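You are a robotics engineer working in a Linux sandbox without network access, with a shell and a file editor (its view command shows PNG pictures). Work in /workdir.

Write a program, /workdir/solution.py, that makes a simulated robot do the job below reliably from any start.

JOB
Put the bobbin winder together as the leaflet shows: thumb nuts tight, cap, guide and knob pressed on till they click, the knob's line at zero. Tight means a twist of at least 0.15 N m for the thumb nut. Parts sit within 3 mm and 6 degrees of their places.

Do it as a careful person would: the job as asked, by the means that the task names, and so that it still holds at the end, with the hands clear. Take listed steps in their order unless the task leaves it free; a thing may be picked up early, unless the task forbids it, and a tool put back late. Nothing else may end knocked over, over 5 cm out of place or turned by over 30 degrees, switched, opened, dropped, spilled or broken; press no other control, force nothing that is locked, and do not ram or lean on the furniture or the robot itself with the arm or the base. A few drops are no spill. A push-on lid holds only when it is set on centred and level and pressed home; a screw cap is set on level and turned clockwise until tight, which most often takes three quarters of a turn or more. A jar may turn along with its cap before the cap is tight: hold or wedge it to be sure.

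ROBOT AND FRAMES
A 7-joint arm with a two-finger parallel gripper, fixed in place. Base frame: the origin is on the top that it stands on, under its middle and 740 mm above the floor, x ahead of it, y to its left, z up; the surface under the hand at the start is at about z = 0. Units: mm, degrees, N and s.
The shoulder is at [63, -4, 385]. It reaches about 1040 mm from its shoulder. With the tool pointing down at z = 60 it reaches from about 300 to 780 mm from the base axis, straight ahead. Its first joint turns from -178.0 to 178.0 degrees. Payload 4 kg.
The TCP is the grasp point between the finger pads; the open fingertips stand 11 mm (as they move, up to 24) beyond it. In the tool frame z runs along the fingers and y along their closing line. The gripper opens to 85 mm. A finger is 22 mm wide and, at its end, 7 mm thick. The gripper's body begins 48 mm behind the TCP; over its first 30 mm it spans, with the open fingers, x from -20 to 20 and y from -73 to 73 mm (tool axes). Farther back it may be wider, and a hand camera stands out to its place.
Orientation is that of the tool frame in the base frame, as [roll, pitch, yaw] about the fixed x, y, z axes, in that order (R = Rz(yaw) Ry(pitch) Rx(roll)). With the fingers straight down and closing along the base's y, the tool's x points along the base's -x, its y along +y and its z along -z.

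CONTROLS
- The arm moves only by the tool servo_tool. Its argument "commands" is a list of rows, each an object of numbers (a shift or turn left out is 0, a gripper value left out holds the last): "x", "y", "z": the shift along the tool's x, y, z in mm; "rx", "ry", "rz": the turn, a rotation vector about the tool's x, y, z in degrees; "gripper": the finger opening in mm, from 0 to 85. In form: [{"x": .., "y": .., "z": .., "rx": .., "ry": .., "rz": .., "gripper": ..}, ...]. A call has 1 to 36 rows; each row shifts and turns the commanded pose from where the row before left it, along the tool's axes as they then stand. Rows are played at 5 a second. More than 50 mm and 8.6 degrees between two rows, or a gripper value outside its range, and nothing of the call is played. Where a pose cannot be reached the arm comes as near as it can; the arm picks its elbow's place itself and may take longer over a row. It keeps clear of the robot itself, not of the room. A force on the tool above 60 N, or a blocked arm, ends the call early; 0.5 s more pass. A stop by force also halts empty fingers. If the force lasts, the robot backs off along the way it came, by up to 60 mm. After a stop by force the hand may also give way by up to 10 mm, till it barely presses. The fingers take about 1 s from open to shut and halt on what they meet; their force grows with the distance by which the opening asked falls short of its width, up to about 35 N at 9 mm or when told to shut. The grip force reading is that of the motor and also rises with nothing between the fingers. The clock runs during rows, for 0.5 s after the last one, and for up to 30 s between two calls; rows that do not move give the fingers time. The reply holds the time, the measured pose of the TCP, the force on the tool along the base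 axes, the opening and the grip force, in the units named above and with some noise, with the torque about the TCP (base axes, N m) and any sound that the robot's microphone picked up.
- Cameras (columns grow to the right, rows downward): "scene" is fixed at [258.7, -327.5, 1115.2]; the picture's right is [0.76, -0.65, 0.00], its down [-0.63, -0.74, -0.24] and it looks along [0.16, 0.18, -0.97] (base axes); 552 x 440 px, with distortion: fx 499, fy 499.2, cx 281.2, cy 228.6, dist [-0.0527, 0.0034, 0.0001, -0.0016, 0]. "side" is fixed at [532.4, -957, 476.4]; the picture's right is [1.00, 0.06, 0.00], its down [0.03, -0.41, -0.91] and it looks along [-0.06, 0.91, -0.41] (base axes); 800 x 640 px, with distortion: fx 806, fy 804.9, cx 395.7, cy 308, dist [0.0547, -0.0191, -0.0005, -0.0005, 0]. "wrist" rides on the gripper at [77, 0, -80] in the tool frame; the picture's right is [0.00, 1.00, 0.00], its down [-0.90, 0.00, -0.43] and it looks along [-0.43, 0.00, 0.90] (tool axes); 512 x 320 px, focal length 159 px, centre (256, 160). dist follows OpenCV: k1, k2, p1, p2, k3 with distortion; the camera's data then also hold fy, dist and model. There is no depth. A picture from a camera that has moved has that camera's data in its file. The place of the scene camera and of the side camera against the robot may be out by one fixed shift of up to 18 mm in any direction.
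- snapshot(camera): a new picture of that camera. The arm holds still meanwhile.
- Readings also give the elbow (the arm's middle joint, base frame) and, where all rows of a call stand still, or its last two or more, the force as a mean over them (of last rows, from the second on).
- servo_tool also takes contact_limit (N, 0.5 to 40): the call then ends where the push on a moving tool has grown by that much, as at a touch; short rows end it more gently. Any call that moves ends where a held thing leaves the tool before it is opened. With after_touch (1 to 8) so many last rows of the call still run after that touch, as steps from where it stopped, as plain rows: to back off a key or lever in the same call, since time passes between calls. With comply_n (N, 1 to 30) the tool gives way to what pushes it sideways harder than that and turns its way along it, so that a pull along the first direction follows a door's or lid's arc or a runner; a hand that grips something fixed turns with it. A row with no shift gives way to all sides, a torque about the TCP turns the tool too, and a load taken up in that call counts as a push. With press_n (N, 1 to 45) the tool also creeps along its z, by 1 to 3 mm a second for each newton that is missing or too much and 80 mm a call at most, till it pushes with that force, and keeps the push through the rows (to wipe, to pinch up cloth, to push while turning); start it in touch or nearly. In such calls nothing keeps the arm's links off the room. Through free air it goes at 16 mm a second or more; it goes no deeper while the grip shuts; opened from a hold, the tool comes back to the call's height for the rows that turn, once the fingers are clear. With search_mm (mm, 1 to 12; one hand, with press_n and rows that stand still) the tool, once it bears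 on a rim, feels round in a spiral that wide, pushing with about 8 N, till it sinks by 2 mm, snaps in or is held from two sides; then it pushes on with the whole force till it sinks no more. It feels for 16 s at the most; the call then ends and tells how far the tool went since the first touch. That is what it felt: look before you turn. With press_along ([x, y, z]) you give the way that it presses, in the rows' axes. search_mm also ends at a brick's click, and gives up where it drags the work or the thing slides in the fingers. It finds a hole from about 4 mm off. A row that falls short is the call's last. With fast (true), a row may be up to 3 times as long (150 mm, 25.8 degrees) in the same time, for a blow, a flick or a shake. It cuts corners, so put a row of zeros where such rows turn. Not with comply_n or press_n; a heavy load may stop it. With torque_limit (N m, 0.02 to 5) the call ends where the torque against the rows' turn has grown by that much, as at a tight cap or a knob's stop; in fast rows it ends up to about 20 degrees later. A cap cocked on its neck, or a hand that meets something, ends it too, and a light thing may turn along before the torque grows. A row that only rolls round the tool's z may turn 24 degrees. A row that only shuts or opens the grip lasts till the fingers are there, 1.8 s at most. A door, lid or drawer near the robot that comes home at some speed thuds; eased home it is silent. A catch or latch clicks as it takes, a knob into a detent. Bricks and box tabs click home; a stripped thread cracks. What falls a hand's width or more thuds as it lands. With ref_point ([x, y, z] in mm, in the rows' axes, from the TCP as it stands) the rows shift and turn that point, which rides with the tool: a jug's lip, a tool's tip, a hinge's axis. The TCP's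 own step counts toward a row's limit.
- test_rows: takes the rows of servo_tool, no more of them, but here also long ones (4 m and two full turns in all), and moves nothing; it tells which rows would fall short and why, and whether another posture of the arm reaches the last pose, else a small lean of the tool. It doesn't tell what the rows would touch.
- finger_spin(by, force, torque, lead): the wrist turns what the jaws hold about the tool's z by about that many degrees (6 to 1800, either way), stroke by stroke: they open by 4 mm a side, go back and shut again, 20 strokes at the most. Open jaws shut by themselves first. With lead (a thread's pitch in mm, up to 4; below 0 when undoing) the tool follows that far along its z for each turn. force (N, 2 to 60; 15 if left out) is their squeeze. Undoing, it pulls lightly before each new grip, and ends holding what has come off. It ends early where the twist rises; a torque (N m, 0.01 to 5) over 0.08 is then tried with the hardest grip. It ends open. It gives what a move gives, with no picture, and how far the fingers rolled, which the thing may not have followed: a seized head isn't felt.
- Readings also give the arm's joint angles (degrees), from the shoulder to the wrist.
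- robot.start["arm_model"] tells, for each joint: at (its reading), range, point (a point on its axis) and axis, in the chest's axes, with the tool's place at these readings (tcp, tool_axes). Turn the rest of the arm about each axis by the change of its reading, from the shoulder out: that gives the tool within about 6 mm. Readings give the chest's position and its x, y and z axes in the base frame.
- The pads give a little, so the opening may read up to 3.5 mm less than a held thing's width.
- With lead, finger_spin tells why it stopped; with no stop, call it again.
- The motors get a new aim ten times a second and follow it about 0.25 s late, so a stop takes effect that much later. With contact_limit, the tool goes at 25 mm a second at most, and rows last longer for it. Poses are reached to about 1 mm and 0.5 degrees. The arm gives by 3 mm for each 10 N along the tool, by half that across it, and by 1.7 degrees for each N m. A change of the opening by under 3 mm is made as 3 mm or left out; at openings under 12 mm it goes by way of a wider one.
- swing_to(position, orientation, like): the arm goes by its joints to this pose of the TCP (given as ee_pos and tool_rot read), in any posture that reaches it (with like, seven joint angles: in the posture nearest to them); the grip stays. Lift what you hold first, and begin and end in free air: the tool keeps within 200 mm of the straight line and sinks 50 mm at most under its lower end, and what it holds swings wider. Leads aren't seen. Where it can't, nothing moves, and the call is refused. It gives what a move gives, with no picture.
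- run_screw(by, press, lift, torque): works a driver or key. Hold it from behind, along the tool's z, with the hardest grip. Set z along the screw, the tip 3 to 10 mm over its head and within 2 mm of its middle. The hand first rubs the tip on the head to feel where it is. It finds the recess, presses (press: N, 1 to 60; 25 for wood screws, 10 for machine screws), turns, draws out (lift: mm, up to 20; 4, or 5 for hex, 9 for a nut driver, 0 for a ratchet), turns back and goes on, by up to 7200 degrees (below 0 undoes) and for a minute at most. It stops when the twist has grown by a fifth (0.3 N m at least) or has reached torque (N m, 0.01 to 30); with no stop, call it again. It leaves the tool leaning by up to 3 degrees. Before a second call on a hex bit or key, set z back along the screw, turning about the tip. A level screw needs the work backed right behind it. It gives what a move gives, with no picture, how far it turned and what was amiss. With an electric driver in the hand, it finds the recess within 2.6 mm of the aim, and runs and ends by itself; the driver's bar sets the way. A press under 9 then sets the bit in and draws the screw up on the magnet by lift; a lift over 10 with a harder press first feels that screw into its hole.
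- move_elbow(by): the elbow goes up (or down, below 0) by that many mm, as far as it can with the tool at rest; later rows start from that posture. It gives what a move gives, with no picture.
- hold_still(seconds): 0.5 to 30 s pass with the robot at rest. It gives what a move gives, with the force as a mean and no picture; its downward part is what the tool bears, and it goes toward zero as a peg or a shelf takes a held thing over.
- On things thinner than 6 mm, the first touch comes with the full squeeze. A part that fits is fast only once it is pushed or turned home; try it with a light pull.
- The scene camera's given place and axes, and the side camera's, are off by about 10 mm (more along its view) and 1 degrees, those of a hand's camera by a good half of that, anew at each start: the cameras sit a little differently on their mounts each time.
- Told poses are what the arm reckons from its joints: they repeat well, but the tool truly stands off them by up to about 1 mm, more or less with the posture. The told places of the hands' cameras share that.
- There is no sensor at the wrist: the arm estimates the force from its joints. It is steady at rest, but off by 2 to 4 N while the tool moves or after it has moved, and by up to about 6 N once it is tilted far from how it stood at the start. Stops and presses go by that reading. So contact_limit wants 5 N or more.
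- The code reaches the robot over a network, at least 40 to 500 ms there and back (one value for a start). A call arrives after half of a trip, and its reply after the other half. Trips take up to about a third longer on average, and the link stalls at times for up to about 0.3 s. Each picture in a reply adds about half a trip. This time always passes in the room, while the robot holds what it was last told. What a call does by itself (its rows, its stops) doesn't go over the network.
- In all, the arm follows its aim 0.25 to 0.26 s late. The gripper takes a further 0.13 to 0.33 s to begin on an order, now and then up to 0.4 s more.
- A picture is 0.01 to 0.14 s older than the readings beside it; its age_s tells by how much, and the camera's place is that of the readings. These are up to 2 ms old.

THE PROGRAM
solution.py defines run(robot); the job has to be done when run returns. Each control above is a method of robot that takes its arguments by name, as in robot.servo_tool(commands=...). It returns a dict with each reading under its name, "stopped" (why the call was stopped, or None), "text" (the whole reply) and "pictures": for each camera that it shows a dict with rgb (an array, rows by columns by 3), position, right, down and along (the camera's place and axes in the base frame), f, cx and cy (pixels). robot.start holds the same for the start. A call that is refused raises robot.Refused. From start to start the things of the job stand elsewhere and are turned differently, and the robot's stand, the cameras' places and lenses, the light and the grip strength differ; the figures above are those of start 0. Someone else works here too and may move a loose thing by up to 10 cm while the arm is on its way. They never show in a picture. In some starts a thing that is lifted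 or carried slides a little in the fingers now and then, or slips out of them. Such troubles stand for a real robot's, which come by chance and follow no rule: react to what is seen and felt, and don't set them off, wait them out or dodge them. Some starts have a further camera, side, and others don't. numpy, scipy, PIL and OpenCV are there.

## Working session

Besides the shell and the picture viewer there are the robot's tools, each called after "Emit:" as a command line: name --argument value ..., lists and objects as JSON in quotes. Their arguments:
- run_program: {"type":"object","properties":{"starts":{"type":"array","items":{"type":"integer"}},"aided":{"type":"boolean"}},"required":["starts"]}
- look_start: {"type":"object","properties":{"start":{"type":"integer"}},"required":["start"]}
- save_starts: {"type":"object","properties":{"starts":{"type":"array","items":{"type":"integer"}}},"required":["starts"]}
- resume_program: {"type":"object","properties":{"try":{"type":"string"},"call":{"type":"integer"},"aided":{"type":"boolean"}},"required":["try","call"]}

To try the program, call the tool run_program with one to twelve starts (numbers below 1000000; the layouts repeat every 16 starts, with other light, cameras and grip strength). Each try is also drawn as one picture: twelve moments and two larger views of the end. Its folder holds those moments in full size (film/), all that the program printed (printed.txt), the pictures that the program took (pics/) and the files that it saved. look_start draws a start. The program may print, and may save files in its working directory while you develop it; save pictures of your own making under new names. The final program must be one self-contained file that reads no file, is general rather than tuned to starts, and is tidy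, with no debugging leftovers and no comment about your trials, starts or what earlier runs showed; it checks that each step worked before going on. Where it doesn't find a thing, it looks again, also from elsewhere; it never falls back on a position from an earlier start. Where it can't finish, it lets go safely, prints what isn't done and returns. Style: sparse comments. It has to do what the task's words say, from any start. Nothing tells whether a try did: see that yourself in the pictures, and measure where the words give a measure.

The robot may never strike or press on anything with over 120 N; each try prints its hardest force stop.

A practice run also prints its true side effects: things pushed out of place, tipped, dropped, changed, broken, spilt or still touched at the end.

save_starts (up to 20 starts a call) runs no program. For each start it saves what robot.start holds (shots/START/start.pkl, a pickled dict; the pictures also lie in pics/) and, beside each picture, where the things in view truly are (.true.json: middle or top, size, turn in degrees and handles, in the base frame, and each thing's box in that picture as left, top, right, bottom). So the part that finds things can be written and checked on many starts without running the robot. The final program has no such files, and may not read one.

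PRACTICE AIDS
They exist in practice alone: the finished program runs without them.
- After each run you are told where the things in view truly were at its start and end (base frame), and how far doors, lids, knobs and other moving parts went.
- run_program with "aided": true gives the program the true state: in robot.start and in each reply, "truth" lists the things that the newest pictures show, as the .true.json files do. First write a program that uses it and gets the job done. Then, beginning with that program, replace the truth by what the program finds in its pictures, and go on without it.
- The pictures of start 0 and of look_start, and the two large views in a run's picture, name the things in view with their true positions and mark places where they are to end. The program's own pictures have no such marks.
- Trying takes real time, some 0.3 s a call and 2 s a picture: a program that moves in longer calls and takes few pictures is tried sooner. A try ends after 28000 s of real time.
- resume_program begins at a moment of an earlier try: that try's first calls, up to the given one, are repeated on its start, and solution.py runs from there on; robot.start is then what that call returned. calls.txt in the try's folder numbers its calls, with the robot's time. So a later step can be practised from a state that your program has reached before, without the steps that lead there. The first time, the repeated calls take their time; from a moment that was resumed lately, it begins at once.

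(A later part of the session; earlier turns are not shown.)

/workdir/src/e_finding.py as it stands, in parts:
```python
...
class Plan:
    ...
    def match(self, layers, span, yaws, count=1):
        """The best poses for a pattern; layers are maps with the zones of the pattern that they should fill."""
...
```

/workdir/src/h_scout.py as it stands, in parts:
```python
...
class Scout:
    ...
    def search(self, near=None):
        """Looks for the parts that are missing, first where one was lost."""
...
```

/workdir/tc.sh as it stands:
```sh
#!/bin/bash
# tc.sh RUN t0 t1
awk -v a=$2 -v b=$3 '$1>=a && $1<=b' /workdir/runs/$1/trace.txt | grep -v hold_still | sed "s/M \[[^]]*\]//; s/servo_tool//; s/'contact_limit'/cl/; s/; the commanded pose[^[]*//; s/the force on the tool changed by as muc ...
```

View /workdir/runs/027_start106/film.png

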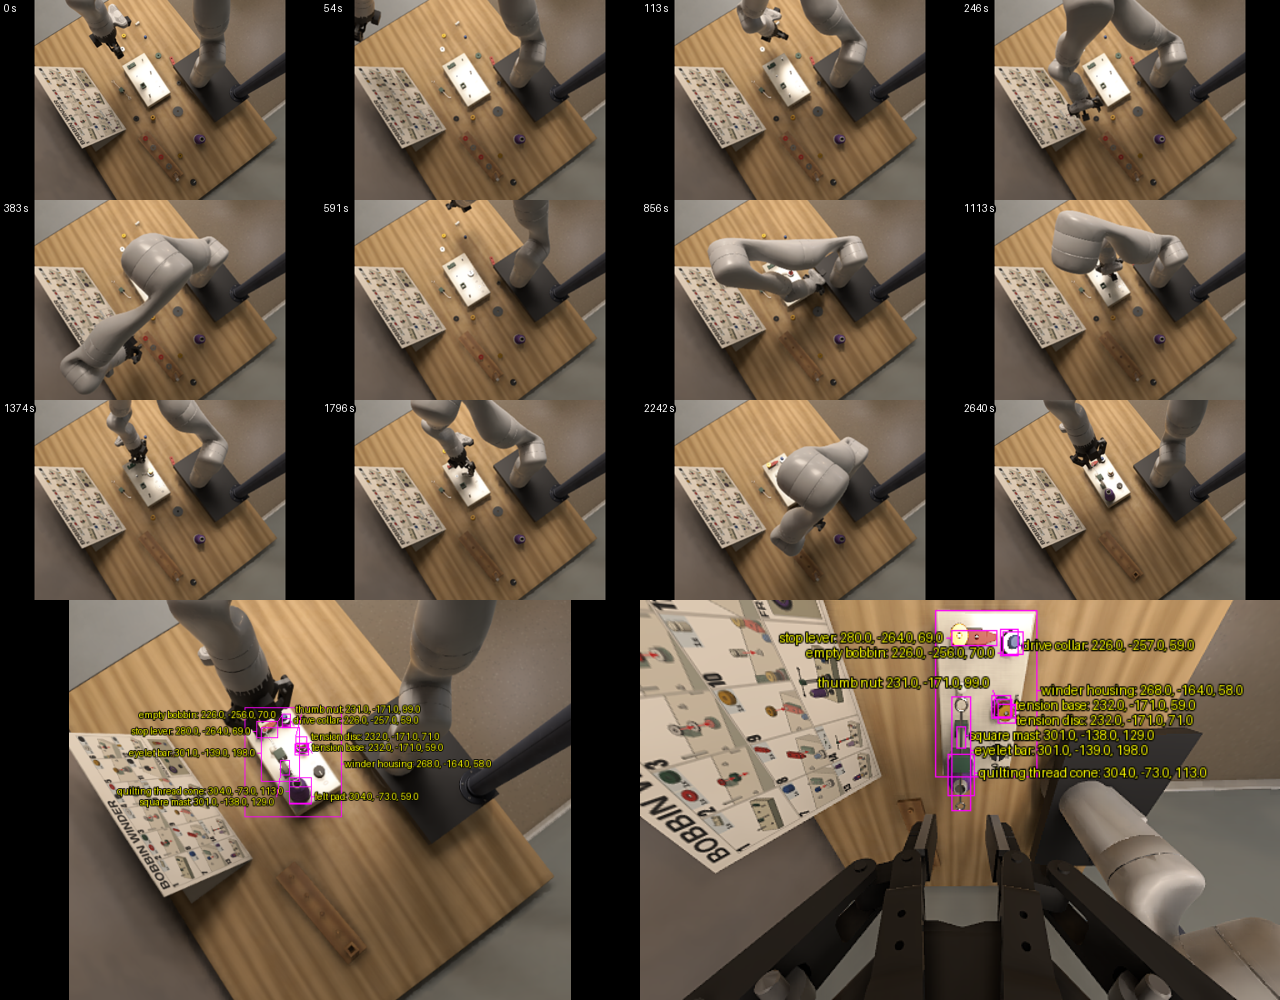

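```bash
cd /workdir && cut -c1-150 runs/027_start102/log.txt | grep -v "track" | grep -B12 -A16 "TROUBLE 399" ; echo ======; cut -c1-150 runs/027_start105/log.txt | grep -v "track" | grep -B12 -A12 "TROUBLE 360"
```

```text
   tick 0.8 [-0.2 -0.3 -1.6] 0.3
disc t 341.2 rack [242. 300.  25.] lean 0.0 tilt -20.0 cost 0.4 
   review {'disc': 0.87} [244.  300.8  25.4]
   near 0.79 [-0.4  0.  -0.2] 23.8 
   measure 0.74 [-0.3 -0.  -0.2  0.1] | 0.81 [-0.2 -0.  -0.7  2.7]  
   measure 0.67 [-0.1  0.2 -0.   0.1] | 0.8 [-0.1  0.2 -0.2  1.4]  
   measure 0.61 [-0.1  0.2 -0.1  0.1] | 0.67 [-0.1  0.1 -0.2  1.3]  
   enter 0.0  -6.0 off [ 0.3 -0.1] F [0.0, 2.0, -0.4]
   measure 0.78 [0.  0.  0.  0.1] | 0.79 [-0.   0.   0.   0.1]  
   down 73.3 want 74.9 [0.  0.1 3.3] 0.78
   on pin 0.94 [-0.4  0.3 -1.7] | 0.81 [-0.1 -0.2 -1. ] 12.0 True 
   on pin 0.94 [-0.4  0.2 -1.8] | 0.95 [-0.5  0.2 -1.8] 1.0 True 
   TROUBLE 399.0 the part is not on its pin
   on pin 0.85 [-0.5 -0.1 -0.3] | 0.88 [-0.2 -0.2 -0.6] 6.0 False 
   tick 0.85 [-0.5 -0.1 -0.3] 0.0
washer t 653.1 rack [285. 259.  25.] lean 0.0 tilt -10.0 cost 0.2 
   review {'washer': 0.71} [286.7 258.2  25.3]
   near 0.79 [-0.   0.2  0.2] 24.2 
   measure 0.86 [-0.2  0.1 -0.1  0.1] | 0.92 [-0.1  0.2 -0.3  1.3]  
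   measure 0.79 [-0.3  0.  -0.2  0.1] | 0.89 [-0.1 -0.  -0.4  1.7]  
   measure 0.7 [-0.1  0.2 -0.   0.1] | 0.86 [-0.1  0.1 -0.3  2.7]  
   enter 0.0  -5.7 off [ 0.5 -0.3] F [2.1, 0.1, -0.3]
   measure 0.89 [-0.   0.  -0.   0.1] | 0.91 [-0.   0.1 -0.   0.5]  
   down 77.1 want 77.6 [ 0.5 -0.2  4.1] 0.89
   on pin 0.65 [-0.2  0.1 -0.6] | 0.72 [-0.3  0.1 -0.4] 1.0 True 
   tick 0.8 [-0.2  0.1 -0.6] 0.3
spring t 701.8 nothing [138. 258.   8.] lean 0.0 tilt 40.0 cost 0.8 
   review {'spring': 0.78, 'collar': 0.22, 'bobbin': 0.07, 'knob': 0.23, 'pad': 0.04} [137.8 257.2   7.9]
   near 0.72 [-0.   0.1  0.3] 0.3 
======
   tick 0.8 [ 0.1  0.5 -1.1] 0.1
disc t 310.0 rack [248. 310.  25.] lean 0.0 tilt -20.0 cost 0.4 
   review {'disc': 0.83} [247.6 309.8  25.3]
   near 0.76 [-0.4  0.1 -0.4] 23.5 
   measure 0.85 [-0.2 -0.  -0.1 -0. ] | 0.86 [-0.1 -0.  -0.2  0. ]  
   measure 0.69 [-0.1 -0.  -0.   0.1] | 0.77 [-0.2 -0.2 -0.5  3.6]  
   measure 0.75 [-0.1  0.1 -0.1  0. ] | 0.75 [-0.1  0.1 -0.2  0. ]  
   enter 0.0  -5.8 off [-0.3  0.1] F [-0.2, 1.6, 0.4]
   measure 0.8 [ 0.  -0.1  0.   0. ] | 0.81 [ 0.  -0.1  0.   0. ]  
   down 73.5 want 74.6 [-0.   0.1  3.5] 0.8
   on pin 0.93 [ 0.1  0.1 -1.7] | 0.95 [ 0.3 -0.2 -0.7] 1.0 True 
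   on pin 0.92 [ 0.1  0.2 -1.7] | 0.96 [ 0.  -0.1 -1.4] 8.0 True 
   TROUBLE 360.1 the part is not on its pin
   new pad 0.33 [ 790. -271.   27.] 90.0
   new bobbin 0.35 [ 742. -367.   13.] 90.0
   on pin 0.83 [ 0.4  0.2 -0.2] | 0.9 [ 0.3  0.2 -0.1] 2.0 False 
   tick 0.83 [ 0.4  0.2 -0.2] 0.0
washer t 540.6 rack [288. 267.  25.] lean 0.0 tilt -10.0 cost 0.2 
   review {'washer': 0.67} [290.  267.1  25.3]
   near 0.8 [-0.2 -0.1  0.2] 24.2 
   measure 0.75 [-0.4 -0.2 -0.3  0.2] | 0.9 [-0.1 -0.2 -0.7  2. ]  
   measure 0.72 [-0.3  0.1 -0.2  0.1] | 0.87 [-0.1 -0.1 -0.6  2.5]  
   measure 0.67 [-0.2 -0.1 -0.1  0.1] | 0.86 [-0.1 -0.1 -0.5  2.7]  
   enter 0.0  -5.8 off [-0.2 -0.2] F [0.7, 1.2, 0.7]
   measure 0.79 [-0.2 -0.2 -0.1  0.1] | 0.84 [-0.1 -0.1 -0.3  1.5]  
```

```bash
cd /workdir && cut -c1-150 runs/027_start106/log.txt | grep -v "track" | grep -B12 -A42 "TROUBLE 546" ; echo ======; cut -c1-150 runs/027_start104/log.txt | grep -v "track" | grep -B4 -A40 "TROUBLE 1414"
```

```text
disc t 484.9 rack [423. 263.  25.] lean 0.0 tilt -20.0 cost 0.4 
   review {'disc': 0.81} [423.3 262.6  25.4]
   near 0.8 [-0.3  0.3 -0.4] 23.6 
   measure 0.73 [ 0.3 -0.1  0.2  0. ] | 0.77 [ 0.2 -0.1  0.4  0.6]  
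   measure 0.73 [-0.1  0.  -0.1 -0. ] | 0.83 [ 0.1  0.3  0.2 -3. ]  
   measure 0.7 [-0.1  0.  -0.1 -0.1] | 0.8 [ 0.   0.2  0.1 -2. ]  
   enter 0.0 BLOCKED -2.5 off [-0.2 -0.4] F [0.3, -1.1, -0.8]
   felt -33.7 off [-0.6 -0.7] stopped in row 5: it sank and bears again, or is held from two sides; the commanded pose is now the measured one ['chest
   measure 0.72 [ 0.3  0.2  0.2 -0.1] | 0.73 [ 0.2  0.2  0.4 -0.8]  
   down 69.9 want 75.1 [-0.2 -0.6 -0.1] 0.72
   on pin 0.94 [ 0.4 -0.2 -1.9] | 0.95 [ 0.6 -0.1 -1.6] 1.0 False 
   on pin 0.92 [ 0.6  0.  -1.7] | 0.92 [ 0.6 -0.  -1.6] 1.0 False 
   TROUBLE 546.7 the part is not on its pin
disc t 563.2 nothing [ 108. -484.    1.] lean 0.0 tilt 35.0 cost 0.4 
   review {'spring': 0.17, 'collar': 0.31, 'bobbin': 0.32, 'guide': 0.55, 'knob': 0.18, 'pad': 0.14, 'disc': 0.2} [ 109.8 -479.     1.5]
disc t 570.1 nothing [ 117. -487.    1.] lean 0.0 tilt 35.0 cost 0.4 
   review {'spring': 0.22, 'collar': 0.39, 'bobbin': 0.31, 'guide': 0.54, 'knob': 0.19, 'pad': 0.17, 'disc': 0.34} [ 116.1 -487.7    1.4]
   near 0.18 [ 0.   0.5 -0.1] -0.1 
   TROUBLE 581.6 the part has moved
disc t 586.6 nothing [ 116. -488.    1.] lean 0.0 tilt 35.0 cost 0.6 
   review {'spring': 0.16, 'collar': 0.36, 'bobbin': 0.24, 'guide': 0.49, 'knob': 0.1, 'pad': 0.07, 'disc': 0.24} [ 114.4 -481.9    1.4]
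   near 0.09 [ 0.1  0.3 -0.1] -0.1 
   TROUBLE 608.9 the part has moved
disc t 614.0 nothing [ 114. -480.    1.] lean 0.0 tilt 35.0 cost 1.3 
   review {'spring': 0.15, 'collar': 0.28, 'bobbin': 0.17, 'guide': 0.51, 'knob': 0.22, 'pad': 0.13, 'disc': 0.18} [ 112.1 -476.6    1.4]
   TROUBLE 620.1 it is not where it was seen
disc t 630.7 nothing [ 114. -485.    1.] lean 0.0 tilt 35.0 cost 1.3 
   review {'spring': 0.18, 'collar': 0.4, 'bobbin': 0.21, 'guide': 0.48, 'knob': 0.14, 'pad': 0.24, 'disc': 0.23} [ 113.7 -481.     1.4]
   near 0.14 [ 0.  -0.3  0. ] -0.0 
   TROUBLE 653.1 the part is not between the fingers
disc t 657.9 nothing [ 114. -481.    1.] lean 0.0 tilt 35.0 cost 1.4 
   review {'spring': 0.2, 'collar': 0.24, 'bobbin': 0.33, 'guide': 0.55, 'knob': 0.16, 'pad': 0.08, 'disc': 0.35} [ 115.9 -481.     1.4]
   near 0.25 [-0.8 -1.2 -0.1] -0.1 
   measure 0.05 [-0.3  0.2 -0.2 -0. ] | 0.17 [ 4.2 -0.   3.2 -0. ]  
   measure 0.36 [ 0.6  0.2  0.4 -0. ] | 0.27 [-5.1 -0.2 -3.9  0. ]  
   measure 0.41 [ 0.  -0.2  0.   0. ] | 0.56 [  4.5   0.    3.4 -31.3]  
   enter 0.0 BLOCKED 0.3 off [0.  0.4] F [-1.8, -1.1, -1.4]
   felt -4.2 off [1.2 5. ] None ['chest position: [0.0, 0.1, 384.8]', 'chest axes: [[1.0, 0.0, 0.0001], [0.0, 1.0, -0.0001], [-0.0001, 0.0001, 1.0]]']
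   measure 0.3 [ 0.  -0.2  0.  -0. ] | 0.34 [ 6.7 -0.2  5.1  0. ]  
   down 98.0 want 71.2 [ 1.6  5.8 28. ] 0.3
   on pin 0.65 [ 0.3 -0.1 -0.6] | 0.76 [-0.2 -0.6  4.6] 45.0 False 
   on pin 0.76 [ 0.5  0.5 -0.8] | 0.79 [ 0.7  0.6 -0.8] 1.0 False 
   tick 0.8 [ 0.5  0.5 -0.8] 0.1
washer t 779.2 rack [429. 204.  25.] lean 0.0 tilt -20.0 cost 0.4 
   review {'washer': 0.76} [430.1 202.9  25.4]
   near 0.79 [ 0.1 -0.1  0.1] 24.1 
   measure 0.67 [-0.6 -0.1 -0.4  0.1] | 0.91 [-0.3  0.  -0.8  3.2]  
   measure 0.76 [-0.7  0.3 -0.4  0.1] | 0.77 [-0.4  0.3 -1.   0.9]  
   measure 0.84 [-0.7  0.2 -0.4  0. ] | 0.85 [-0.4  0.2 -1.   0.7]  
   enter 0.0  -5.6 off [ 0.2 -0.3] F [-1.0, 0.0, -1.2]
   measure 0.82 [-0.3 -0.  -0.2  0.1] | 0.79 [-0.1  0.  -0.4  0.1]  
   down 77.4 want 78.3 [0.8 0.5 4.4] 0.82
   on pin 0.68 [ 0.2 -0.  -1.1] | 0.71 [ 0.3  0.  -0.7] 1.0 True 
   tick 0.8 [ 0.2 -0.  -1.1] 0.2
spring t 834.4 nothing [132. -58.   8.] lean 0.0 tilt 30.0 cost 4.4 
======
   tick 0.8 [0.  0.1 0.2] 0.9
pad t 1395.8 nothing [191. -61.   4.] lean 0.0 tilt -40.0 cost 0.8 
   review {'pad': 0.77} [190.4 -59.9   3.9]
   near 0.62 [ 0.3 -0.4  0.2] -0.1 
   TROUBLE 1414.2 the part does not come away
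   TROUBLE 1415.9 the part slipped out of the fingers
   new pad 0.7 [198. -68.   4.] 0.0
   settled 0.73 (array([199., -68.,   4.]), np.float64(0.0))  3
pad t 1439.0 nothing [199. -68.   4.] lean 0.0 tilt 30.0 cost 0.7 
   review {'pad': 0.69} [199.5 -68.4   4.2]
   near 0.74 [-0.2 -0.  -0.8] -0.9 
   TROUBLE 1461.6 the part does not come away
   TROUBLE 1463.0 the part slipped out of the fingers
   new pad 0.63 [197. -69.   4.] 0.0
   settled 0.73 (array([196., -68.,   4.]), np.float64(0.0))  3
pad t 1490.8 nothing [196. -68.   4.] lean 0.0 tilt -40.0 cost 1.0 
   review {'pad': 0.79} [195.7 -69.    3.9]
   near 0.79 [0.9 0.7 0.9] 0.5 
   TROUBLE 1508.3 the part slipped out of the fingers
   new pad 0.76 [212. -62.   4.] 0.0
   settled 0.74 (array([212., -62.,   4.]), np.float64(0.0))  3
pad t 1552.4 nothing [212. -62.   4.] lean 0.0 tilt 30.0 cost 1.0 
   review {'pad': 0.83} [211.5 -62.7   4.2]
   near 0.72 [ 0.2  0.1 -0.4] -0.4 
   TROUBLE 1574.4 the part slipped out of the fingers
   new pad 0.68 [230. -95.   4.] 0.0
   settled 0.73 (array([230., -95.,   4.]), np.float64(0.0))  3
pad t 1602.9 nothing [230. -95.   4.] lean 0.0 tilt -30.0 cost 0.7 
   review {'pad': 0.8} [229.5 -94.1   4. ]
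   near 0.66 [ 0.  -0.1  0. ] -0.2 
   measure 0.88 [0.1 0.  0.1 0.1] | 0.88 [0.1 0.  0.2 0.1]  
   measure 0.82 [ 0. -0.  0.  0.] | 0.81 [ 0.  -0.   0.1  0. ]  
   measure 0.87 [ 0.1 -0.   0.1  0.1] | 0.88 [ 0.1 -0.1  0.1  0.3]  
   enter 0.0 BLOCKED -2.6 off [0.1 0.2] F [0.7, -0.6, 0.4]
   on pin 0.78 [ 0.1  0.2 -0.2] | 0.83 [ 0.4 -0.3 -1.4] 8.0 False 
   on pin 0.79 [ 0.2  0.3 -0.3] | 0.8 [ 0.2  0.4 -0.3] 1.0 False 
   tick 0.8 [ 0.2  0.3 -0.3] 0.1
holder t 1658.2 nothing [506.  37.  21.] lean 0.0 tilt 10.0 cost 0.1 
   review {'nut': 0.43, 'holder': 0.78} [505.7  38.2  20.7]
   near 0.69 [ 0.1  0.1 -0.1] -0.2 
   measure 0.75 [ 0.  -0.1  0.  -0.2] | 0.88 [ 0.  -0.  -0.1 -1.3]  
   measure 0.7 [ 0.2  0.1  0.2 -0.2] | 0.92 [-0.1 -0.   0.4 -1.4]  
   measure 0.64 [-0.3  0.1 -0.2 -0.1] | 0.79 [-0.1 -0.   0.2 -1.6]  
   enter 0.0  -6.2 off [ 0.2 -0.1] F [1.0, 0.6, -0.3]
   measure 0.53 [ 0.3  0.   0.3 -0.2] | 0.87 [-0.1 -0.   0.5 -2. ]  
```

```bash
cd /workdir && cut -c1-150 runs/027_start102/log.txt | grep -B8 -A14 "TROUBLE 399" | grep -E "track|on pin|TROUB"; echo; cut -c1-150 runs/027_start105/log.txt | grep -B8 -A8 "TROUBLE 360"| grep -E "track|on pin|TROUB"; echo; for r in runs/027_*; do grep -E "^   tick" $r/log.txt | sed -E 's/.*\[(.*)\].*/\1/' | awk '{printf "%5s", $3}'; echo; done; cat off.py t38.py
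```

```text
   track 20 0 0.82 [ 0.1 -0.3  0.3] -0.17
   track 20 0 0.82 [-0.1 -0.2  0.6] 0.15
   on pin 0.94 [-0.4  0.3 -1.7] | 0.81 [-0.1 -0.2 -1. ] 12.0 True 
   on pin 0.94 [-0.4  0.2 -1.8] | 0.95 [-0.5  0.2 -1.8] 1.0 True 
   TROUBLE 399.0 the part is not on its pin
   track 20 0 0.8 [-0.   0.2 -0.1] 0.03
   on pin 0.85 [-0.5 -0.1 -0.3] | 0.88 [-0.2 -0.2 -0.6] 6.0 False 
   track 6 0 0.59 [ 0.4 -0.9  0.2] 0.04
   track 20 0 0.85 [ 0.2 -0.3  0.3] -0.02
   track 20 0 0.83 [0.  0.2 0.2] -0.01

   track 20 0 0.79 [-0.1  0.1  0.3] 0.01
   track 20 0 0.81 [0.1 0.2 0.6] 0.03
   on pin 0.93 [ 0.1  0.1 -1.7] | 0.95 [ 0.3 -0.2 -0.7] 1.0 True 
   on pin 0.92 [ 0.1  0.2 -1.7] | 0.96 [ 0.  -0.1 -1.4] 8.0 True 
   TROUBLE 360.1 the part is not on its pin
   track 20 0 0.76 [ 0.2  0.1 -0.2] -0.04
   on pin 0.83 [ 0.4  0.2 -0.2] | 0.9 [ 0.3  0.2 -0.1] 2.0 False 
   track 6 0 0.71 [ 1.6 -0.1  0.7] -0.05

 -0.8  1.1 -0.9 -0.8 -0.5   0.  -0.  0.5 -0.1  0.4   1.  -0. -0.3  0.5  -0.  -1.  0.1   0. -0.5
 -1.5  0.8 -0.8 -1.4 -0.4  0.3  -0.  1.5  0.4  0.1  0.2  0.2 -0.8  0.7 -0.5  -1. -0.4 -0.3 -0.1
 -0.6  0.7 -1.6 -0.3 -0.6  0.2  -0.  -0. -0.4  0.4  0.2 -0.5 -0.1  0.1 -0.7  0.5  -0. -0.4 -1.1
 -0.4  0.3 -1.2  -0.  3.4 -0.9  0.4 -0.9  7.2 -0.3  0.2  0.6 -0.2 -0.3  0.5 -0.3 -0.8 -0.6   0.  -3.
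 -1.1  0.6 -0.7 -0.6 -0.2  0.4 -0.4 -0.1  0.1  0.4  0.5  -0.  0.3  0.2 -0.3 -0.1 -0.1 -0.1 -1.3
 -1.6  0.7 -1.1 -0.2 -0.3 -0.1 -0.6 -0.1  0.2  0.1  -0. -0.2  0.4  1.7 -0.7  -2.  0.8 -0.8 -2.4
 -1.6  0.2 -1.3 -0.8 -1.1  0.2 -0.7 -1.5 -0.5 -0.5 -0.3 -0.3  0.2  0.3 -0.4 -1.4 -0.3  0.8 -1.9
  -1.  0.5 -1.1 -0.8 -0.2 -0.6 -0.6 -0.2 -0.2 -0.3 -0.1 -0.5  0.4  0.5 -1.4 12.1 -0.1  0.2  -1. -1.8
"""offline job from a checkpoint"""
from dev import *
exec(open('/workdir/tail_dev.py').read().replace("open('trace.txt','w')","None"))
def job_at(run,t=None):
    folder=glob.glob(f'/workdir/runs/{run}')[0]
    if t is None: s=pickle.load(open(folder+'/views.pkl','rb'))[1]
    else: s=pickle.load(open(min(glob.glob(folder+'/state_*.pkl'),key=lambda f:abs(float(f[-11:-4])-t)),'rb'))
    class R: start=s['start']
    job=Job(R); h,b=job.hand,job.bench; h.mount=s['mount']; h.joints=s['joints']; h.tool=h.aim=s['tool']
    fill(job,s); return job
from off import *
import time
for run,t,name in (('022_start0',None,'bar'),('022_start4',5315,'cone'),('022_start9',3336,'knob')):
    job=job_at(run,t); JOB[:]=[job]; b=job.bench
    k,pose=[m for m in b.mounted if m[0].name==name][-1]; b.mounted=[m for m in b.mounted if m[1] is not pose]
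    part=Part({k:(0.8,b.housing@pose)}); b.parts.append(part); b.steps=[s for s in STEPS if s.kind is k][:1]
    t0=time.time(); p=job.plan(part,Planner.pick,b.steps[0]); t1=time.time(); m=job.plan(part,Planner.drag)
    print(name,part.centre,lean_of(part.pose),'pick',p and (p.cost,p.tool[2,:3]),'drag',m and (m.cost,m.tool[2,:3],(m.back[0][1]-m.tool)[:3,3],apply(m.tool,[0,0,fingertip(0)])),round(t1-t0),round(time.time()-t1))
```

```bash
cd /workdir && ./tc.sh 027_start104 1405 1417 220; echo; ./tc.sh 027_start104 1453 1464 220; echo; ./tc.sh 027_start104 1500 1509 220; echo;  ./tc.sh 027_start104 1566 1575 220; echo;  ./tc.sh 027_start104 1610 1622 220
```

```text
1408.3  16 {cl: 8} [196.2, -65.9, 26.7] F [0.6, -1.6, -0.2]  gap 68.3 0.0  
1411.3  3 {cl: 8} [194.6, -64.4, 23.5] F [1.1, -0.6, -0.8]  gap 68.3 0.0  
1413.5  1 {} [194.6, -64.6, 24.5] F [1.7, -3.0, 2.8]  gap 41.2 16.6  
1414.2  2 {cl: 15} [194.4, -64.2, 26.0] F [1.7, -2.2, -1.2]  gap 50.5 9.7 row 1: the held thing left the tool[] 
1415.9  6 {} [218.2, -88.4, 69.6] F [-0.1, 0.8, -2.0]  gap 43.2 0.0 row 5: the held thing left the tool[] 

1455.6  15 {cl: 8} [204.9, -68.4, 28.0] F [0.3, -1.3, -1.2]  gap 68.3 0.1  
1458.8  4 {cl: 8} [203.3, -69.0, 24.0] F [0.3, -1.0, -0.8]  gap 68.3 0.0  
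1460.9  1 {} [203.4, -68.7, 24.4] F [1.1, -0.4, 2.5]  gap 43.6 1.7  
1461.6  2 {cl: 15} [203.3, -68.8, 25.5] F [0.3, -0.7, -1.3]  gap 47.9 8.6 row 1: the held thing left the tool[] 
1463.0  6 {} [217.4, -68.0, 54.1] F [-0.3, -1.4, -0.9]  gap 43.9 0.0 row 4: the held thing left the tool[] 

1501.2  16 {cl: 8} [203.4, -64.8, 26.7] F [1.6, -1.2, 0.9]  gap 69.3 0.1  
1504.0  2 {cl: 8} [201.5, -65.0, 24.2] F [2.2, -0.1, 0.9]  gap 69.3 0.0  
1506.5  1 {} [201.4, -65.7, 25.1] F [2.9, -0.1, 0.2]  gap 44.6 0.8  
1508.3  2 {cl: 15} [201.6, -65.9, 29.8] F [0.7, 0.1, -1.0]  gap 53.5 0.0 row 2: the held thing left the tool[] 

1568.3  16 {cl: 8} [214.3, -67.3, 28.2] F [-0.7, -0.8, -1.4]  gap 68.3 0.0  
1571.3  3 {cl: 8} [213.1, -65.4, 24.4] F [1.1, -1.0, -0.4]  gap 68.3 0.0  
1573.6  1 {} [213.4, -66.4, 24.8] F [0.3, -1.5, 3.8]  gap 43.2 6.4  
1574.4  2 {cl: 15} [214.0, -65.4, 25.6] F [-0.3, -0.5, -0.3]  gap 53.5 0.1 row 1: the held thing left the tool[] 

1614.5  16 {cl: 8} [231.3, -99.3, 28.3] F [0.2, -0.8, 0.1]  gap 68.6 0.1  
1617.5  3 {cl: 8} [230.9, -96.6, 24.3] F [0.3, -1.2, -0.1]  gap 68.6 0.0  
1621.4  1 {} [231.0, -97.8, 24.5] F [0.9, -0.7, 2.9]  gap 43.2 1.8  
```

```bash
cd /workdir && cat > st.py <<'EOF'
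"""st.py RUNGLOB: score statistics by kind"""
import sys,re,glob,collections,numpy as np
R=collections.defaultdict(lambda:collections.defaultdict(list))
for f in sorted(glob.glob(f'runs/{sys.argv[1]}/log.txt')):
    name=None
    for l in open(f):
        m=re.match(r'([a-z]+) t \d',l)
        if m: name=m[1]; first=True
        if not name: continue
        m=re.match(r'\s+review (\{.*\})',l)
        if m:
            d=eval(m[1])
            if name in d: R[name]['review'].append(d[name]); R[name]['rival'].append(max([v for k,v in d.items() if k!=name]+[0])/max(d[name],.01))
        m=re.match(r'\s+near (\S+)',l)
        if m: R[name]['near'].append(float(m[1]))
        m=re.match(r'\s+measure (\S+)',l)
        if m: R[name]['measure'].append(float(m[1]))
for k,v in R.items():
    print(k.ljust(7),' | '.join(f"{n} "+' '.join(f'{x:.2f}' for x in (np.percentile(v[n],[100,95,50]) if n=='rival' else np.percentile(v[n],[0,5,50]))) for n in ('review','rival','near','measure') if v[n]))
EOF
python st.py '027*'; echo; python st.py '02[0-3]*'; grep -n "guide t" runs/027_start106/log.txt; grep -n "new " runs/027_start106/log.txt | head -30
```

```text
base    review 0.01 0.01 0.81 | rival 1.00 0.64 0.22 | near 0.00 0.03 0.77 | measure 0.60 0.67 0.83
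washer  review 0.66 0.67 0.73 | rival 0.00 0.00 0.00 | near 0.72 0.73 0.81 | measure 0.67 0.68 0.82
disc    review 0.18 0.20 0.81 | rival 2.83 2.72 0.00 | near 0.09 0.14 0.72 | measure 0.05 0.47 0.78
spring  review 0.55 0.61 0.75 | rival 0.80 0.76 0.55 | near 0.67 0.68 0.76 | measure 0.40 0.50 0.73
nut     review 0.60 0.64 0.77 | rival 0.88 0.58 0.00 | near 0.45 0.49 0.71 | measure 0.17 0.56 0.76
collar  review 0.78 0.80 0.85 | rival 0.59 0.58 0.45 | near 0.76 0.77 0.82 | measure 0.64 0.67 0.78
bobbin  review 0.02 0.16 0.78 | rival 0.61 0.55 0.42 | near 0.18 0.20 0.78 | measure 0.55 0.66 0.75
cap     review 0.81 0.81 0.86 | rival 0.00 0.00 0.00 | near 0.84 0.84 0.87 | measure 0.73 0.78 0.87
lever   review 0.77 0.78 0.86 | rival 0.00 0.00 0.00 | near 0.70 0.73 0.82 | measure 0.63 0.70 0.77
guide   review 0.47 0.52 0.70 | rival 0.81 0.68 0.39 | near 0.59 0.62 0.72 | measure 0.43 0.47 0.79
knob    review 0.52 0.62 0.87 | rival 0.81 0.75 0.58 | near 0.70 0.70 0.80 | measure 0.71 0.72 0.85
pad     review 0.69 0.71 0.79 | rival 0.00 0.00 0.00 | near 0.61 0.62 0.69 | measure 0.52 0.60 0.79
holder  review 0.60 0.63 0.77 | rival 0.73 0.67 0.46 | near 0.44 0.51 0.73 | measure 0.19 0.50 0.70
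cone    review 0.76 0.77 0.81 | rival 0.00 0.00 0.00 | near 0.62 0.64 0.69 | measure 0.60 0.61 0.69
mast    review 0.02 0.05 0.28 | rival 0.00 0.00 0.00 | near 0.67 0.68 0.73 | measure 0.48 0.59 0.75
bar     review 0.57 0.60 0.69 | rival 0.60 0.58 0.22 | near 0.50 0.55 0.64 | measure 0.35 0.44 0.57

base    review 0.63 0.75 0.81 | rival 0.45 0.38 0.26 | near 0.72 0.72 0.79 | measure 0.55 0.69 0.85
washer  review 0.03 0.03 0.69 | rival 1.76 0.36 0.00 | near 0.00 0.56 0.83 | measure 0.27 0.55 0.82
disc    review 0.03 0.03 0.76 | rival 0.88 0.71 0.00 | near 0.55 0.63 0.73 | measure 0.30 0.57 0.78
collar  review 0.73 0.77 0.84 | rival 0.96 0.81 0.47 | near 0.74 0.74 0.80 | measure 0.50 0.63 0.75
bobbin  review 0.69 0.69 0.77 | rival 0.62 0.55 0.38 | near 0.66 0.73 0.82 | measure 0.50 0.62 0.74
cap     review 0.77 0.77 0.86 | rival 0.00 0.00 0.00 | near 0.78 0.81 0.88 | measure 0.69 0.78 0.89
lever   review 0.00 0.73 0.84 | rival 0.00 0.00 0.00 | near 0.04 0.70 0.80 | measure 0.50 0.61 0.77
nut     review 0.37 0.56 0.77 | rival 0.81 0.62 0.00 | near 0.37 0.50 0.73 | measure 0.43 0.60 0.78
guide   review 0.37 0.47 0.67 | rival 1.11 0.64 0.35 | near 0.46 0.50 0.73 | measure 0.42 0.54 0.73
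knob    review 0.41 0.45 0.79 | rival 0.95 0.84 0.26 | near 0.45 0.62 0.76 | measure 0.14 0.51 0.85
pad     review 0.71 0.71 0.77 | rival 0.09 0.00 0.00 | near 0.59 0.59 0.68 | measure 0.10 0.21 0.37
holder  review 0.46 0.50 0.70 | rival 1.52 0.83 0.27 | near 0.65 0.67 0.77 | measure 0.46 0.52 0.70
cone    review 0.57 0.64 0.77 | rival 0.00 0.00 0.00 | near 0.51 0.59 0.68 | measure 0.50 0.55 0.67
mast    review 0.00 0.02 0.29 | rival 0.00 0.00 0.00 | near 0.59 0.68 0.75 | measure 0.20 0.42 0.73
bar     review 0.51 0.57 0.67 | rival 0.90 0.85 0.00 | near 0.46 0.49 0.61 | measure 0.36 0.43 0.60
spring  review 0.69 0.70 0.74 | rival 0.83 0.76 0.50 | near 0.65 0.66 0.73 | measure 0.48 0.53 0.71
263:guide t 2081.2 nothing [ 254. -186.   62.] lean 90.0 tilt -45.0 cost 0.0 
1:   new lever 0.78 [  85. -182.    5.] 0.0
2:   new base 0.75 [ 131. -252.    5.] 0.0
3:   new cap 0.79 [ 127. -386.    6.] 0.0
4:   new nut 0.67 [ 223. -461.    9.] 0.0
5:   new guide 0.49 [ 110. -485.    7.] 90.0
6:   new bobbin 0.68 [ 273. -399.    5.] 0.0
7:   new holder 0.66 [352.  18.  21.] 0.0
8:   new nut 0.73 [348. 254.   9.] 0.0
9:   new collar 0.82 [425. -29.   4.] 0.0
10:   new pad 0.73 [226.  64.   4.] 0.0
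11:   new spring 0.35 [130. -59.  10.] 90.0
12:   new cone 0.77 [223. 243.  45.] 0.0
13:   new knob 0.85 [369. 396.   8.] 0.0
14:   new bar 0.51 [ 404. -200.   13.] 0.0
22:   new base 0.77 [ 165. -196.    5.] 0.0
41:   new guide 0.52 [ 368. -171.    7.] 90.0
238:   new nut 0.6 [ 270. -380.    9.] 0.0
340:   new mast 0.6 [367. 150.   6.] 90.0
```

```bash
cd /workdir && for r in runs/027_*; do grep -B1 "left the tool" $r/trace.txt | sed -E 's/ M \[[^]]*\]//; s/\{.*\}//' | cut -c1-150 | sed "s/^/${r: -3} /"; done; python sl.py '027*'; cat sl.py | head -30
```

```text
100 1194.4 servo_tool 4  [391.8, -3.4, 143.5] F [2.9, -2.4, -0.4] gap 44.5 3.6 None [] 
100 1196.3 servo_tool 6  [391.8, -4.2, 136.3] F [1.2, -1.3, 2.1] gap 44.5 3.9 stopped in row 6: the held thing left the tool; the commanded pose is now th
100 --
100 1400.9 hold_still 0  [388.7, -328.6, 111.3] F [2.1, -1.4, -0.3] gap 21.8 38.6 None [] 
100 1403.0 swing_to 0  [413.3, -303.1, 144.4] F [2.1, 0.4, -1.1] gap 0.0 29.7 the held thing left the tool; the commanded pose is now the measured one ['h
103 1087.9 servo_tool 2  [8.9, 457.8, 32.8] F [1.6, -3.2, -0.3] gap 15.9 25.9 None [] 
103 1089.7 servo_tool 5  [18.8, 464.9, 107.4] F [2.2, -0.3, -1.0] gap 0.0 20.9 stopped in row 5: the held thing left the tool; the commanded pose is now t
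103 --
103 1666.7 servo_tool 3  [507.2, 73.4, 24.3] F [2.4, -3.5, 1.7] gap 69.2 0.0 None [] 
103 1669.4 servo_tool 1  [507.2, 73.1, 23.2] F [2.4, -4.4, 3.4] gap 51.6 4.8 stopped in row 1: the held thing left the tool; the commanded pose is now the
104 1413.5 servo_tool 1  [194.6, -64.6, 24.5] F [1.7, -3.0, 2.8] gap 41.2 16.6 None [] 
104 1414.2 servo_tool 2  [194.4, -64.2, 26.0] F [1.7, -2.2, -1.2] gap 50.5 9.7 stopped in row 1: the held thing left the tool; the commanded pose is now t
104 1415.9 servo_tool 6  [218.2, -88.4, 69.6] F [-0.1, 0.8, -2.0] gap 43.2 0.0 stopped in row 5: the held thing left the tool; the commanded pose is now t
104 --
104 1460.9 servo_tool 1  [203.4, -68.7, 24.4] F [1.1, -0.4, 2.5] gap 43.6 1.7 None [] 
104 1461.6 servo_tool 2  [203.3, -68.8, 25.5] F [0.3, -0.7, -1.3] gap 47.9 8.6 stopped in row 1: the held thing left the tool; the commanded pose is now t
104 1463.0 servo_tool 6  [217.4, -68.0, 54.1] F [-0.3, -1.4, -0.9] gap 43.9 0.0 stopped in row 4: the held thing left the tool; the commanded pose is now 
104 --
104 1506.5 servo_tool 1  [201.4, -65.7, 25.1] F [2.9, -0.1, 0.2] gap 44.6 0.8 None [] 
104 1508.3 servo_tool 2  [201.6, -65.9, 29.8] F [0.7, 0.1, -1.0] gap 53.5 0.0 stopped in row 2: the held thing left the tool; the commanded pose is now th
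104 1510.0 servo_tool 6  [230.8, -48.0, 70.5] F [0.9, -0.7, -1.4] gap 40.3 0.0 stopped in row 5: the held thing left the tool; the commanded pose is now t
104 --
104 1573.6 servo_tool 1  [213.4, -66.4, 24.8] F [0.3, -1.5, 3.8] gap 43.2 6.4 None [] 
104 1574.4 servo_tool 2  [214.0, -65.4, 25.6] F [-0.3, -0.5, -0.3] gap 53.5 0.1 stopped in row 1: the held thing left the tool; the commanded pose is now 
105 1570.1 servo_tool 2  [399.2, 304.4, 27.1] F [-0.6, 2.1, -1.4] gap 44.4 2.8 None [] 
105 1571.6 servo_tool 6  [404.0, 308.9, 65.8] F [-0.2, 1.7, 0.1] gap 45.6 0.1 stopped in row 5: the held thing left the tool; the commanded pose is now th
105 --
105 1822.1 hold_still 0  [757.2, -305.4, 112.8] F [0.2, 1.5, -0.4] gap 21.9 25.3 None [] 
105 1825.1 swing_to 0  [715.6, -345.2, 107.6] F [0.2, 0.0, -1.6] gap 0.0 20.5 the held thing left the tool; the commanded pose is now the measured one [] 
106 1501.8 hold_still 0  [211.7, -472.3, 107.2] F [0.0, -0.6, -2.9] gap 24.8 37.7 None [] 
106 1509.9 swing_to 0  [268.8, -373.5, 120.6] F [1.0, -0.3, -1.5] gap 0.0 27.9 the held thing left the tool; the commanded pose is now the measured one []
106 --
106 2420.1 hold_still 0  [418.1, 311.0, 249.5] F [0.2, -0.8, -2.9] gap 12.0 37.4 None [] 
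106 2423.5 swing_to 0  [453.6, 165.8, 246.6] F [1.8, 0.4, -1.3] gap 0.0 30.6 the held thing left the tool; the commanded pose is now the measured one ['he
027_start100 0 ['bar+18s swing z111>144']
027_start101 0 []
027_start102 0 []
027_start103 1 ['lever+20s servo z33>107']
027_start104 0 ['pad+20s servo z26>70', 'pad+24s servo z26>54', 'pad+18s servo z25>30', 'pad+22s servo z25>26']
027_start105 0 ['pad+24s servo z27>66', 'bar+26s swing z113>108']
027_start106 1 ['nut+33s swing z107>121', 'mast+27s swing z250>247']
027_start107 2 []
"""sl.py RUNGLOB: real slips"""
import sys,re,glob
for g in sys.argv[1:]:
  for f in sorted(glob.glob(f'/workdir/runs/{g}/log.txt')):
    L=open(f).read().splitlines(); T=open(f.replace('log.txt','trace.txt')).read().splitlines(); out=[]; name=None
    for l in L:
        m=re.match(r'([a-z]+) t ([\d.]+) (\w+)',l)
        if m: name=m[1]; t0=float(m[2]); on=m[3]
        m=re.match(r'\s+TROUBLE ([\d.]+) the part (slipped|is no longer)',l)
        if m:
            i=next(i for i,t in enumerate(T) if t.startswith(m[1]+' '))
            z=lambda s: float(re.search(r'\} \[[-\d.]+, [-\d.]+, ([-\d.]+)\]',s)[1])
            out.append(f"{name}+{float(m[1])-t0:.0f}s {T[i].split()[1][:5]} z{z(T[i-1]):.0f}>{z(T[i]):.0f}")
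    print(f.split('/')[-2],sum('SLID' in l for l in L),out)
```

```bash
cd /workdir && cat > pd.py <<'EOF'
import sys,re,glob
for f in sorted(glob.glob(f'runs/{sys.argv[1]}/log.txt')):
    L=open(f).read().splitlines(); T=[t for t in open(f.replace('log.txt','trace.txt')).read().splitlines()]
    for i,l in enumerate(L):
        m=re.match(r'pad t ([\d.]+) (\w+).*lean (\S+) tilt (\S+)',l)
        if not m: continue
        t0=float(m[1]); out='ok'
        for k in L[i+1:]:
            if k[0]!=' ': break
            if 'TROUBLE' in k: out=k.strip()[8:50]; break
        seq=[]
        for t in T:
            tt=float(t.split()[0]); g=re.search(r'gap (\S+) (\S+) (.*)',t)
            if t0<tt<t0+60 and float(g[1])<56 and (seq or 'servo_tool 1 ' in t): seq.append(f"{g[1]}/{g[2]}{'!' if 'left the' in g[3] else ''}")
            if len(seq)==4: break
        print(f.split('/')[1],m[2],m[3],'tilt',m[4],out,seq)
EOF
python pd.py '0[12]*' | grep -v "on purpose" | cut -c1-150 | tail -50
```

```text
016_start4 nothing 0.0 tilt -10.0 ok ['45.2/4.9', '44.8/2.4', '44.8/2.6', '44.8/2.8']
016_start6 nothing 0.0 tilt -20.0 1404.5 the part slipped out of the fingers ['44.8/4.7', '44.8/3.4', '44.8/3.5', '44.8/3.6']
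016_start6 nothing 90.0 tilt 20.0 1660.3 it was not found []
016_start6 nothing 90.0 tilt 10.0 2583.8 it was not found []
017_start10 nothing 0.0 tilt -30.0 ok ['45.5/3.6', '44.8/2.9', '44.8/2.3', '44.8/2.8']
017_start11 nothing 0.0 tilt 10.0 ok ['53.5/0.0!', '44.5/2.8', '44.5/3.2', '44.5/3.3']
017_start12 nothing 0.0 tilt -20.0 2372.0 it was not found []
017_start12 nothing 90.0 tilt 40.0 ok []
017_start12 nothing 0.0 tilt -20.0 2909.6 it was not found []
017_start15 nothing 0.0 tilt -10.0 ok ['44.5/4.1', '44.5/3.7', '44.5/3.4', '44.5/4.2']
017_start5 nothing 0.0 tilt -20.0 ok ['44.4/3.7', '44.4/3.2', '44.4/3.5', '44.4/2.9']
017_start6 nothing 0.0 tilt -20.0 2123.6 the part does not come away ['45.2/4.2', '48.8/15.2!', '43.6/0.2!', '44.8/3.9']
017_start6 nothing 0.0 tilt -10.0 2233.6 the part does not go on ['44.4/3.7', '44.4/2.7', '44.4/3.0', '44.4/2.8']
017_start6 nothing 0.0 tilt 10.0 ok ['44.8/3.5', '44.8/3.3', '44.8/3.4', '44.8/4.1']
017_start7 nothing 0.0 tilt 10.0 ok ['44.9/3.2', '44.9/2.5', '44.9/2.9', '44.9/2.9']
021_start10 nothing 0.0 tilt -30.0 ok ['45.5/4.6', '45.1/2.7', '44.8/2.6', '44.8/3.0']
021_start12 nothing 0.0 tilt -30.0 2099.6 the part slipped out of the fingers ['42.8/5.7', '42.8/5.1', '42.8/4.8', '42.8/5.6']
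021_start12 nothing 0.0 tilt -10.0 ok ['43.3/4.9', '43.3/4.8', '43.3/5.2', '43.3/4.7']
021_start3 nothing 0.0 tilt -10.0 ok ['45.3/3.8', '45.3/3.8', '45.3/3.4', '45.3/3.7']
021_start5 nothing 0.0 tilt -20.0 ok ['44.8/3.4', '44.8/3.3', '44.8/2.9', '44.8/3.2']
021_start7 nothing 0.0 tilt 10.0 ok ['44.9/3.9', '44.4/3.0', '44.4/2.8', '44.4/3.2']
021_start8 nothing 0.0 tilt -30.0 1673.0 the part is not on its pin ['45.1/4.2', '44.8/2.6', '44.8/3.3', '44.8/3.1']
021_start8 nothing 90.0 tilt -35.0 ok ['44.5/3.3', '44.5/3.0', '44.5/2.5', '44.5/3.1']
021_start8 nothing 0.0 tilt 10.0 ok ['45.1/5.4', '44.8/3.4', '44.8/2.9', '44.8/3.3']
022_start0 nothing 0.0 tilt 0.0 2282.7 the part is no longer seen between  ['45.0/3.9', '45.0/4.0', '45.0/3.2', '45.0/3.4']
022_start0 pin 32.0 tilt 0.0 2757.2 the part is not on its pin ['40.3/3.2', '39.7/1.3!', '43.7/0.1', '43.7/0.1']
022_start1 nothing 0.0 tilt -20.0 ok ['45.3/4.0', '44.9/3.6', '44.9/3.2', '44.9/3.6']
022_start2 nothing 0.0 tilt -10.0 ok ['43.9/3.9', '43.9/3.1', '43.9/3.1', '43.9/3.5']
022_start4 nothing 0.0 tilt -10.0 ok ['45.2/4.4', '44.8/3.3', '44.8/3.0', '44.8/3.3']
022_start6 nothing 0.0 tilt -20.0 ok ['44.4/4.1', '44.4/3.7', '44.4/4.1', '44.4/3.4']
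022_start9 nothing 0.0 tilt -10.0 ok ['44.9/3.7', '44.5/3.3', '44.5/2.8', '44.5/2.9']
023_start11 nothing 0.0 tilt -40.0 ok ['44.5/3.0', '44.8/2.9', '44.8/3.1', '44.8/2.9']
023_start13 nothing 0.0 tilt -20.0 ok ['44.5/11.4', '44.7/3.5', '44.7/3.2', '44.7/3.2']
023_start14 nothing 0.0 tilt 10.0 ok ['44.5/4.4', '44.8/3.6', '44.8/3.8', '44.8/4.0']
023_start15 nothing 0.0 tilt -10.0 ok ['43.6/4.5', '43.6/4.3', '43.6/4.2', '43.6/4.3']
023_start25 nothing 0.0 tilt -10.0 1945.1 the part slipped out of the fingers ['45.2/3.5', '44.8/2.7', '44.0/0.1!']
023_start25 nothing 0.0 tilt -10.0 ok ['45.2/3.6', '44.8/2.7', '44.8/2.7', '44.8/2.9']
027_start100 nothing 0.0 tilt -10.0 ok ['44.5/4.2', '44.5/3.2', '44.5/3.7', '44.5/3.4']
027_start101 nothing 0.0 tilt -20.0 ok ['45.2/5.0', '44.8/2.5', '44.8/3.4', '44.8/2.8']
027_start102 nothing 0.0 tilt -20.0 ok ['44.8/4.2', '44.4/4.0', '44.4/4.0', '44.4/3.7']
027_start103 nothing 0.0 tilt 10.0 ok ['51.6/4.8!', '44.8/3.4', '44.8/3.5', '44.8/3.4']
027_start104 nothing 0.0 tilt -40.0 1414.2 the part does not come away ['41.2/16.6', '50.5/9.7!', '43.2/0.0!']
027_start104 nothing 0.0 tilt 30.0 1461.6 the part does not come away ['43.6/1.7', '47.9/8.6!', '43.9/0.0!']
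027_start104 nothing 0.0 tilt -40.0 1508.3 the part slipped out of the fingers ['44.6/0.8', '53.5/0.0!', '40.3/0.0!']
027_start104 nothing 0.0 tilt 30.0 1574.4 the part slipped out of the fingers ['43.2/6.4', '53.5/0.1!', '42.2/4.4']
027_start104 nothing 0.0 tilt -30.0 ok ['43.2/1.8', '43.6/3.2', '43.6/3.2', '43.6/4.1']
027_start105 nothing 0.0 tilt -10.0 1571.6 the part slipped out of the fingers ['45.6/4.1', '44.4/2.8', '45.6/0.1!']
027_start105 nothing 0.0 tilt -10.0 ok ['45.2/3.2', '44.9/2.3', '45.2/3.0', '45.2/2.3']
027_start106 nothing 0.0 tilt -30.0 ok ['44.8/3.8', '44.8/2.7', '44.8/2.6', '44.8/3.2']
027_start107 nothing 0.0 tilt -40.0 ok ['45.3/3.6', '45.3/2.4', '45.3/3.4', '45.3/2.8']
```

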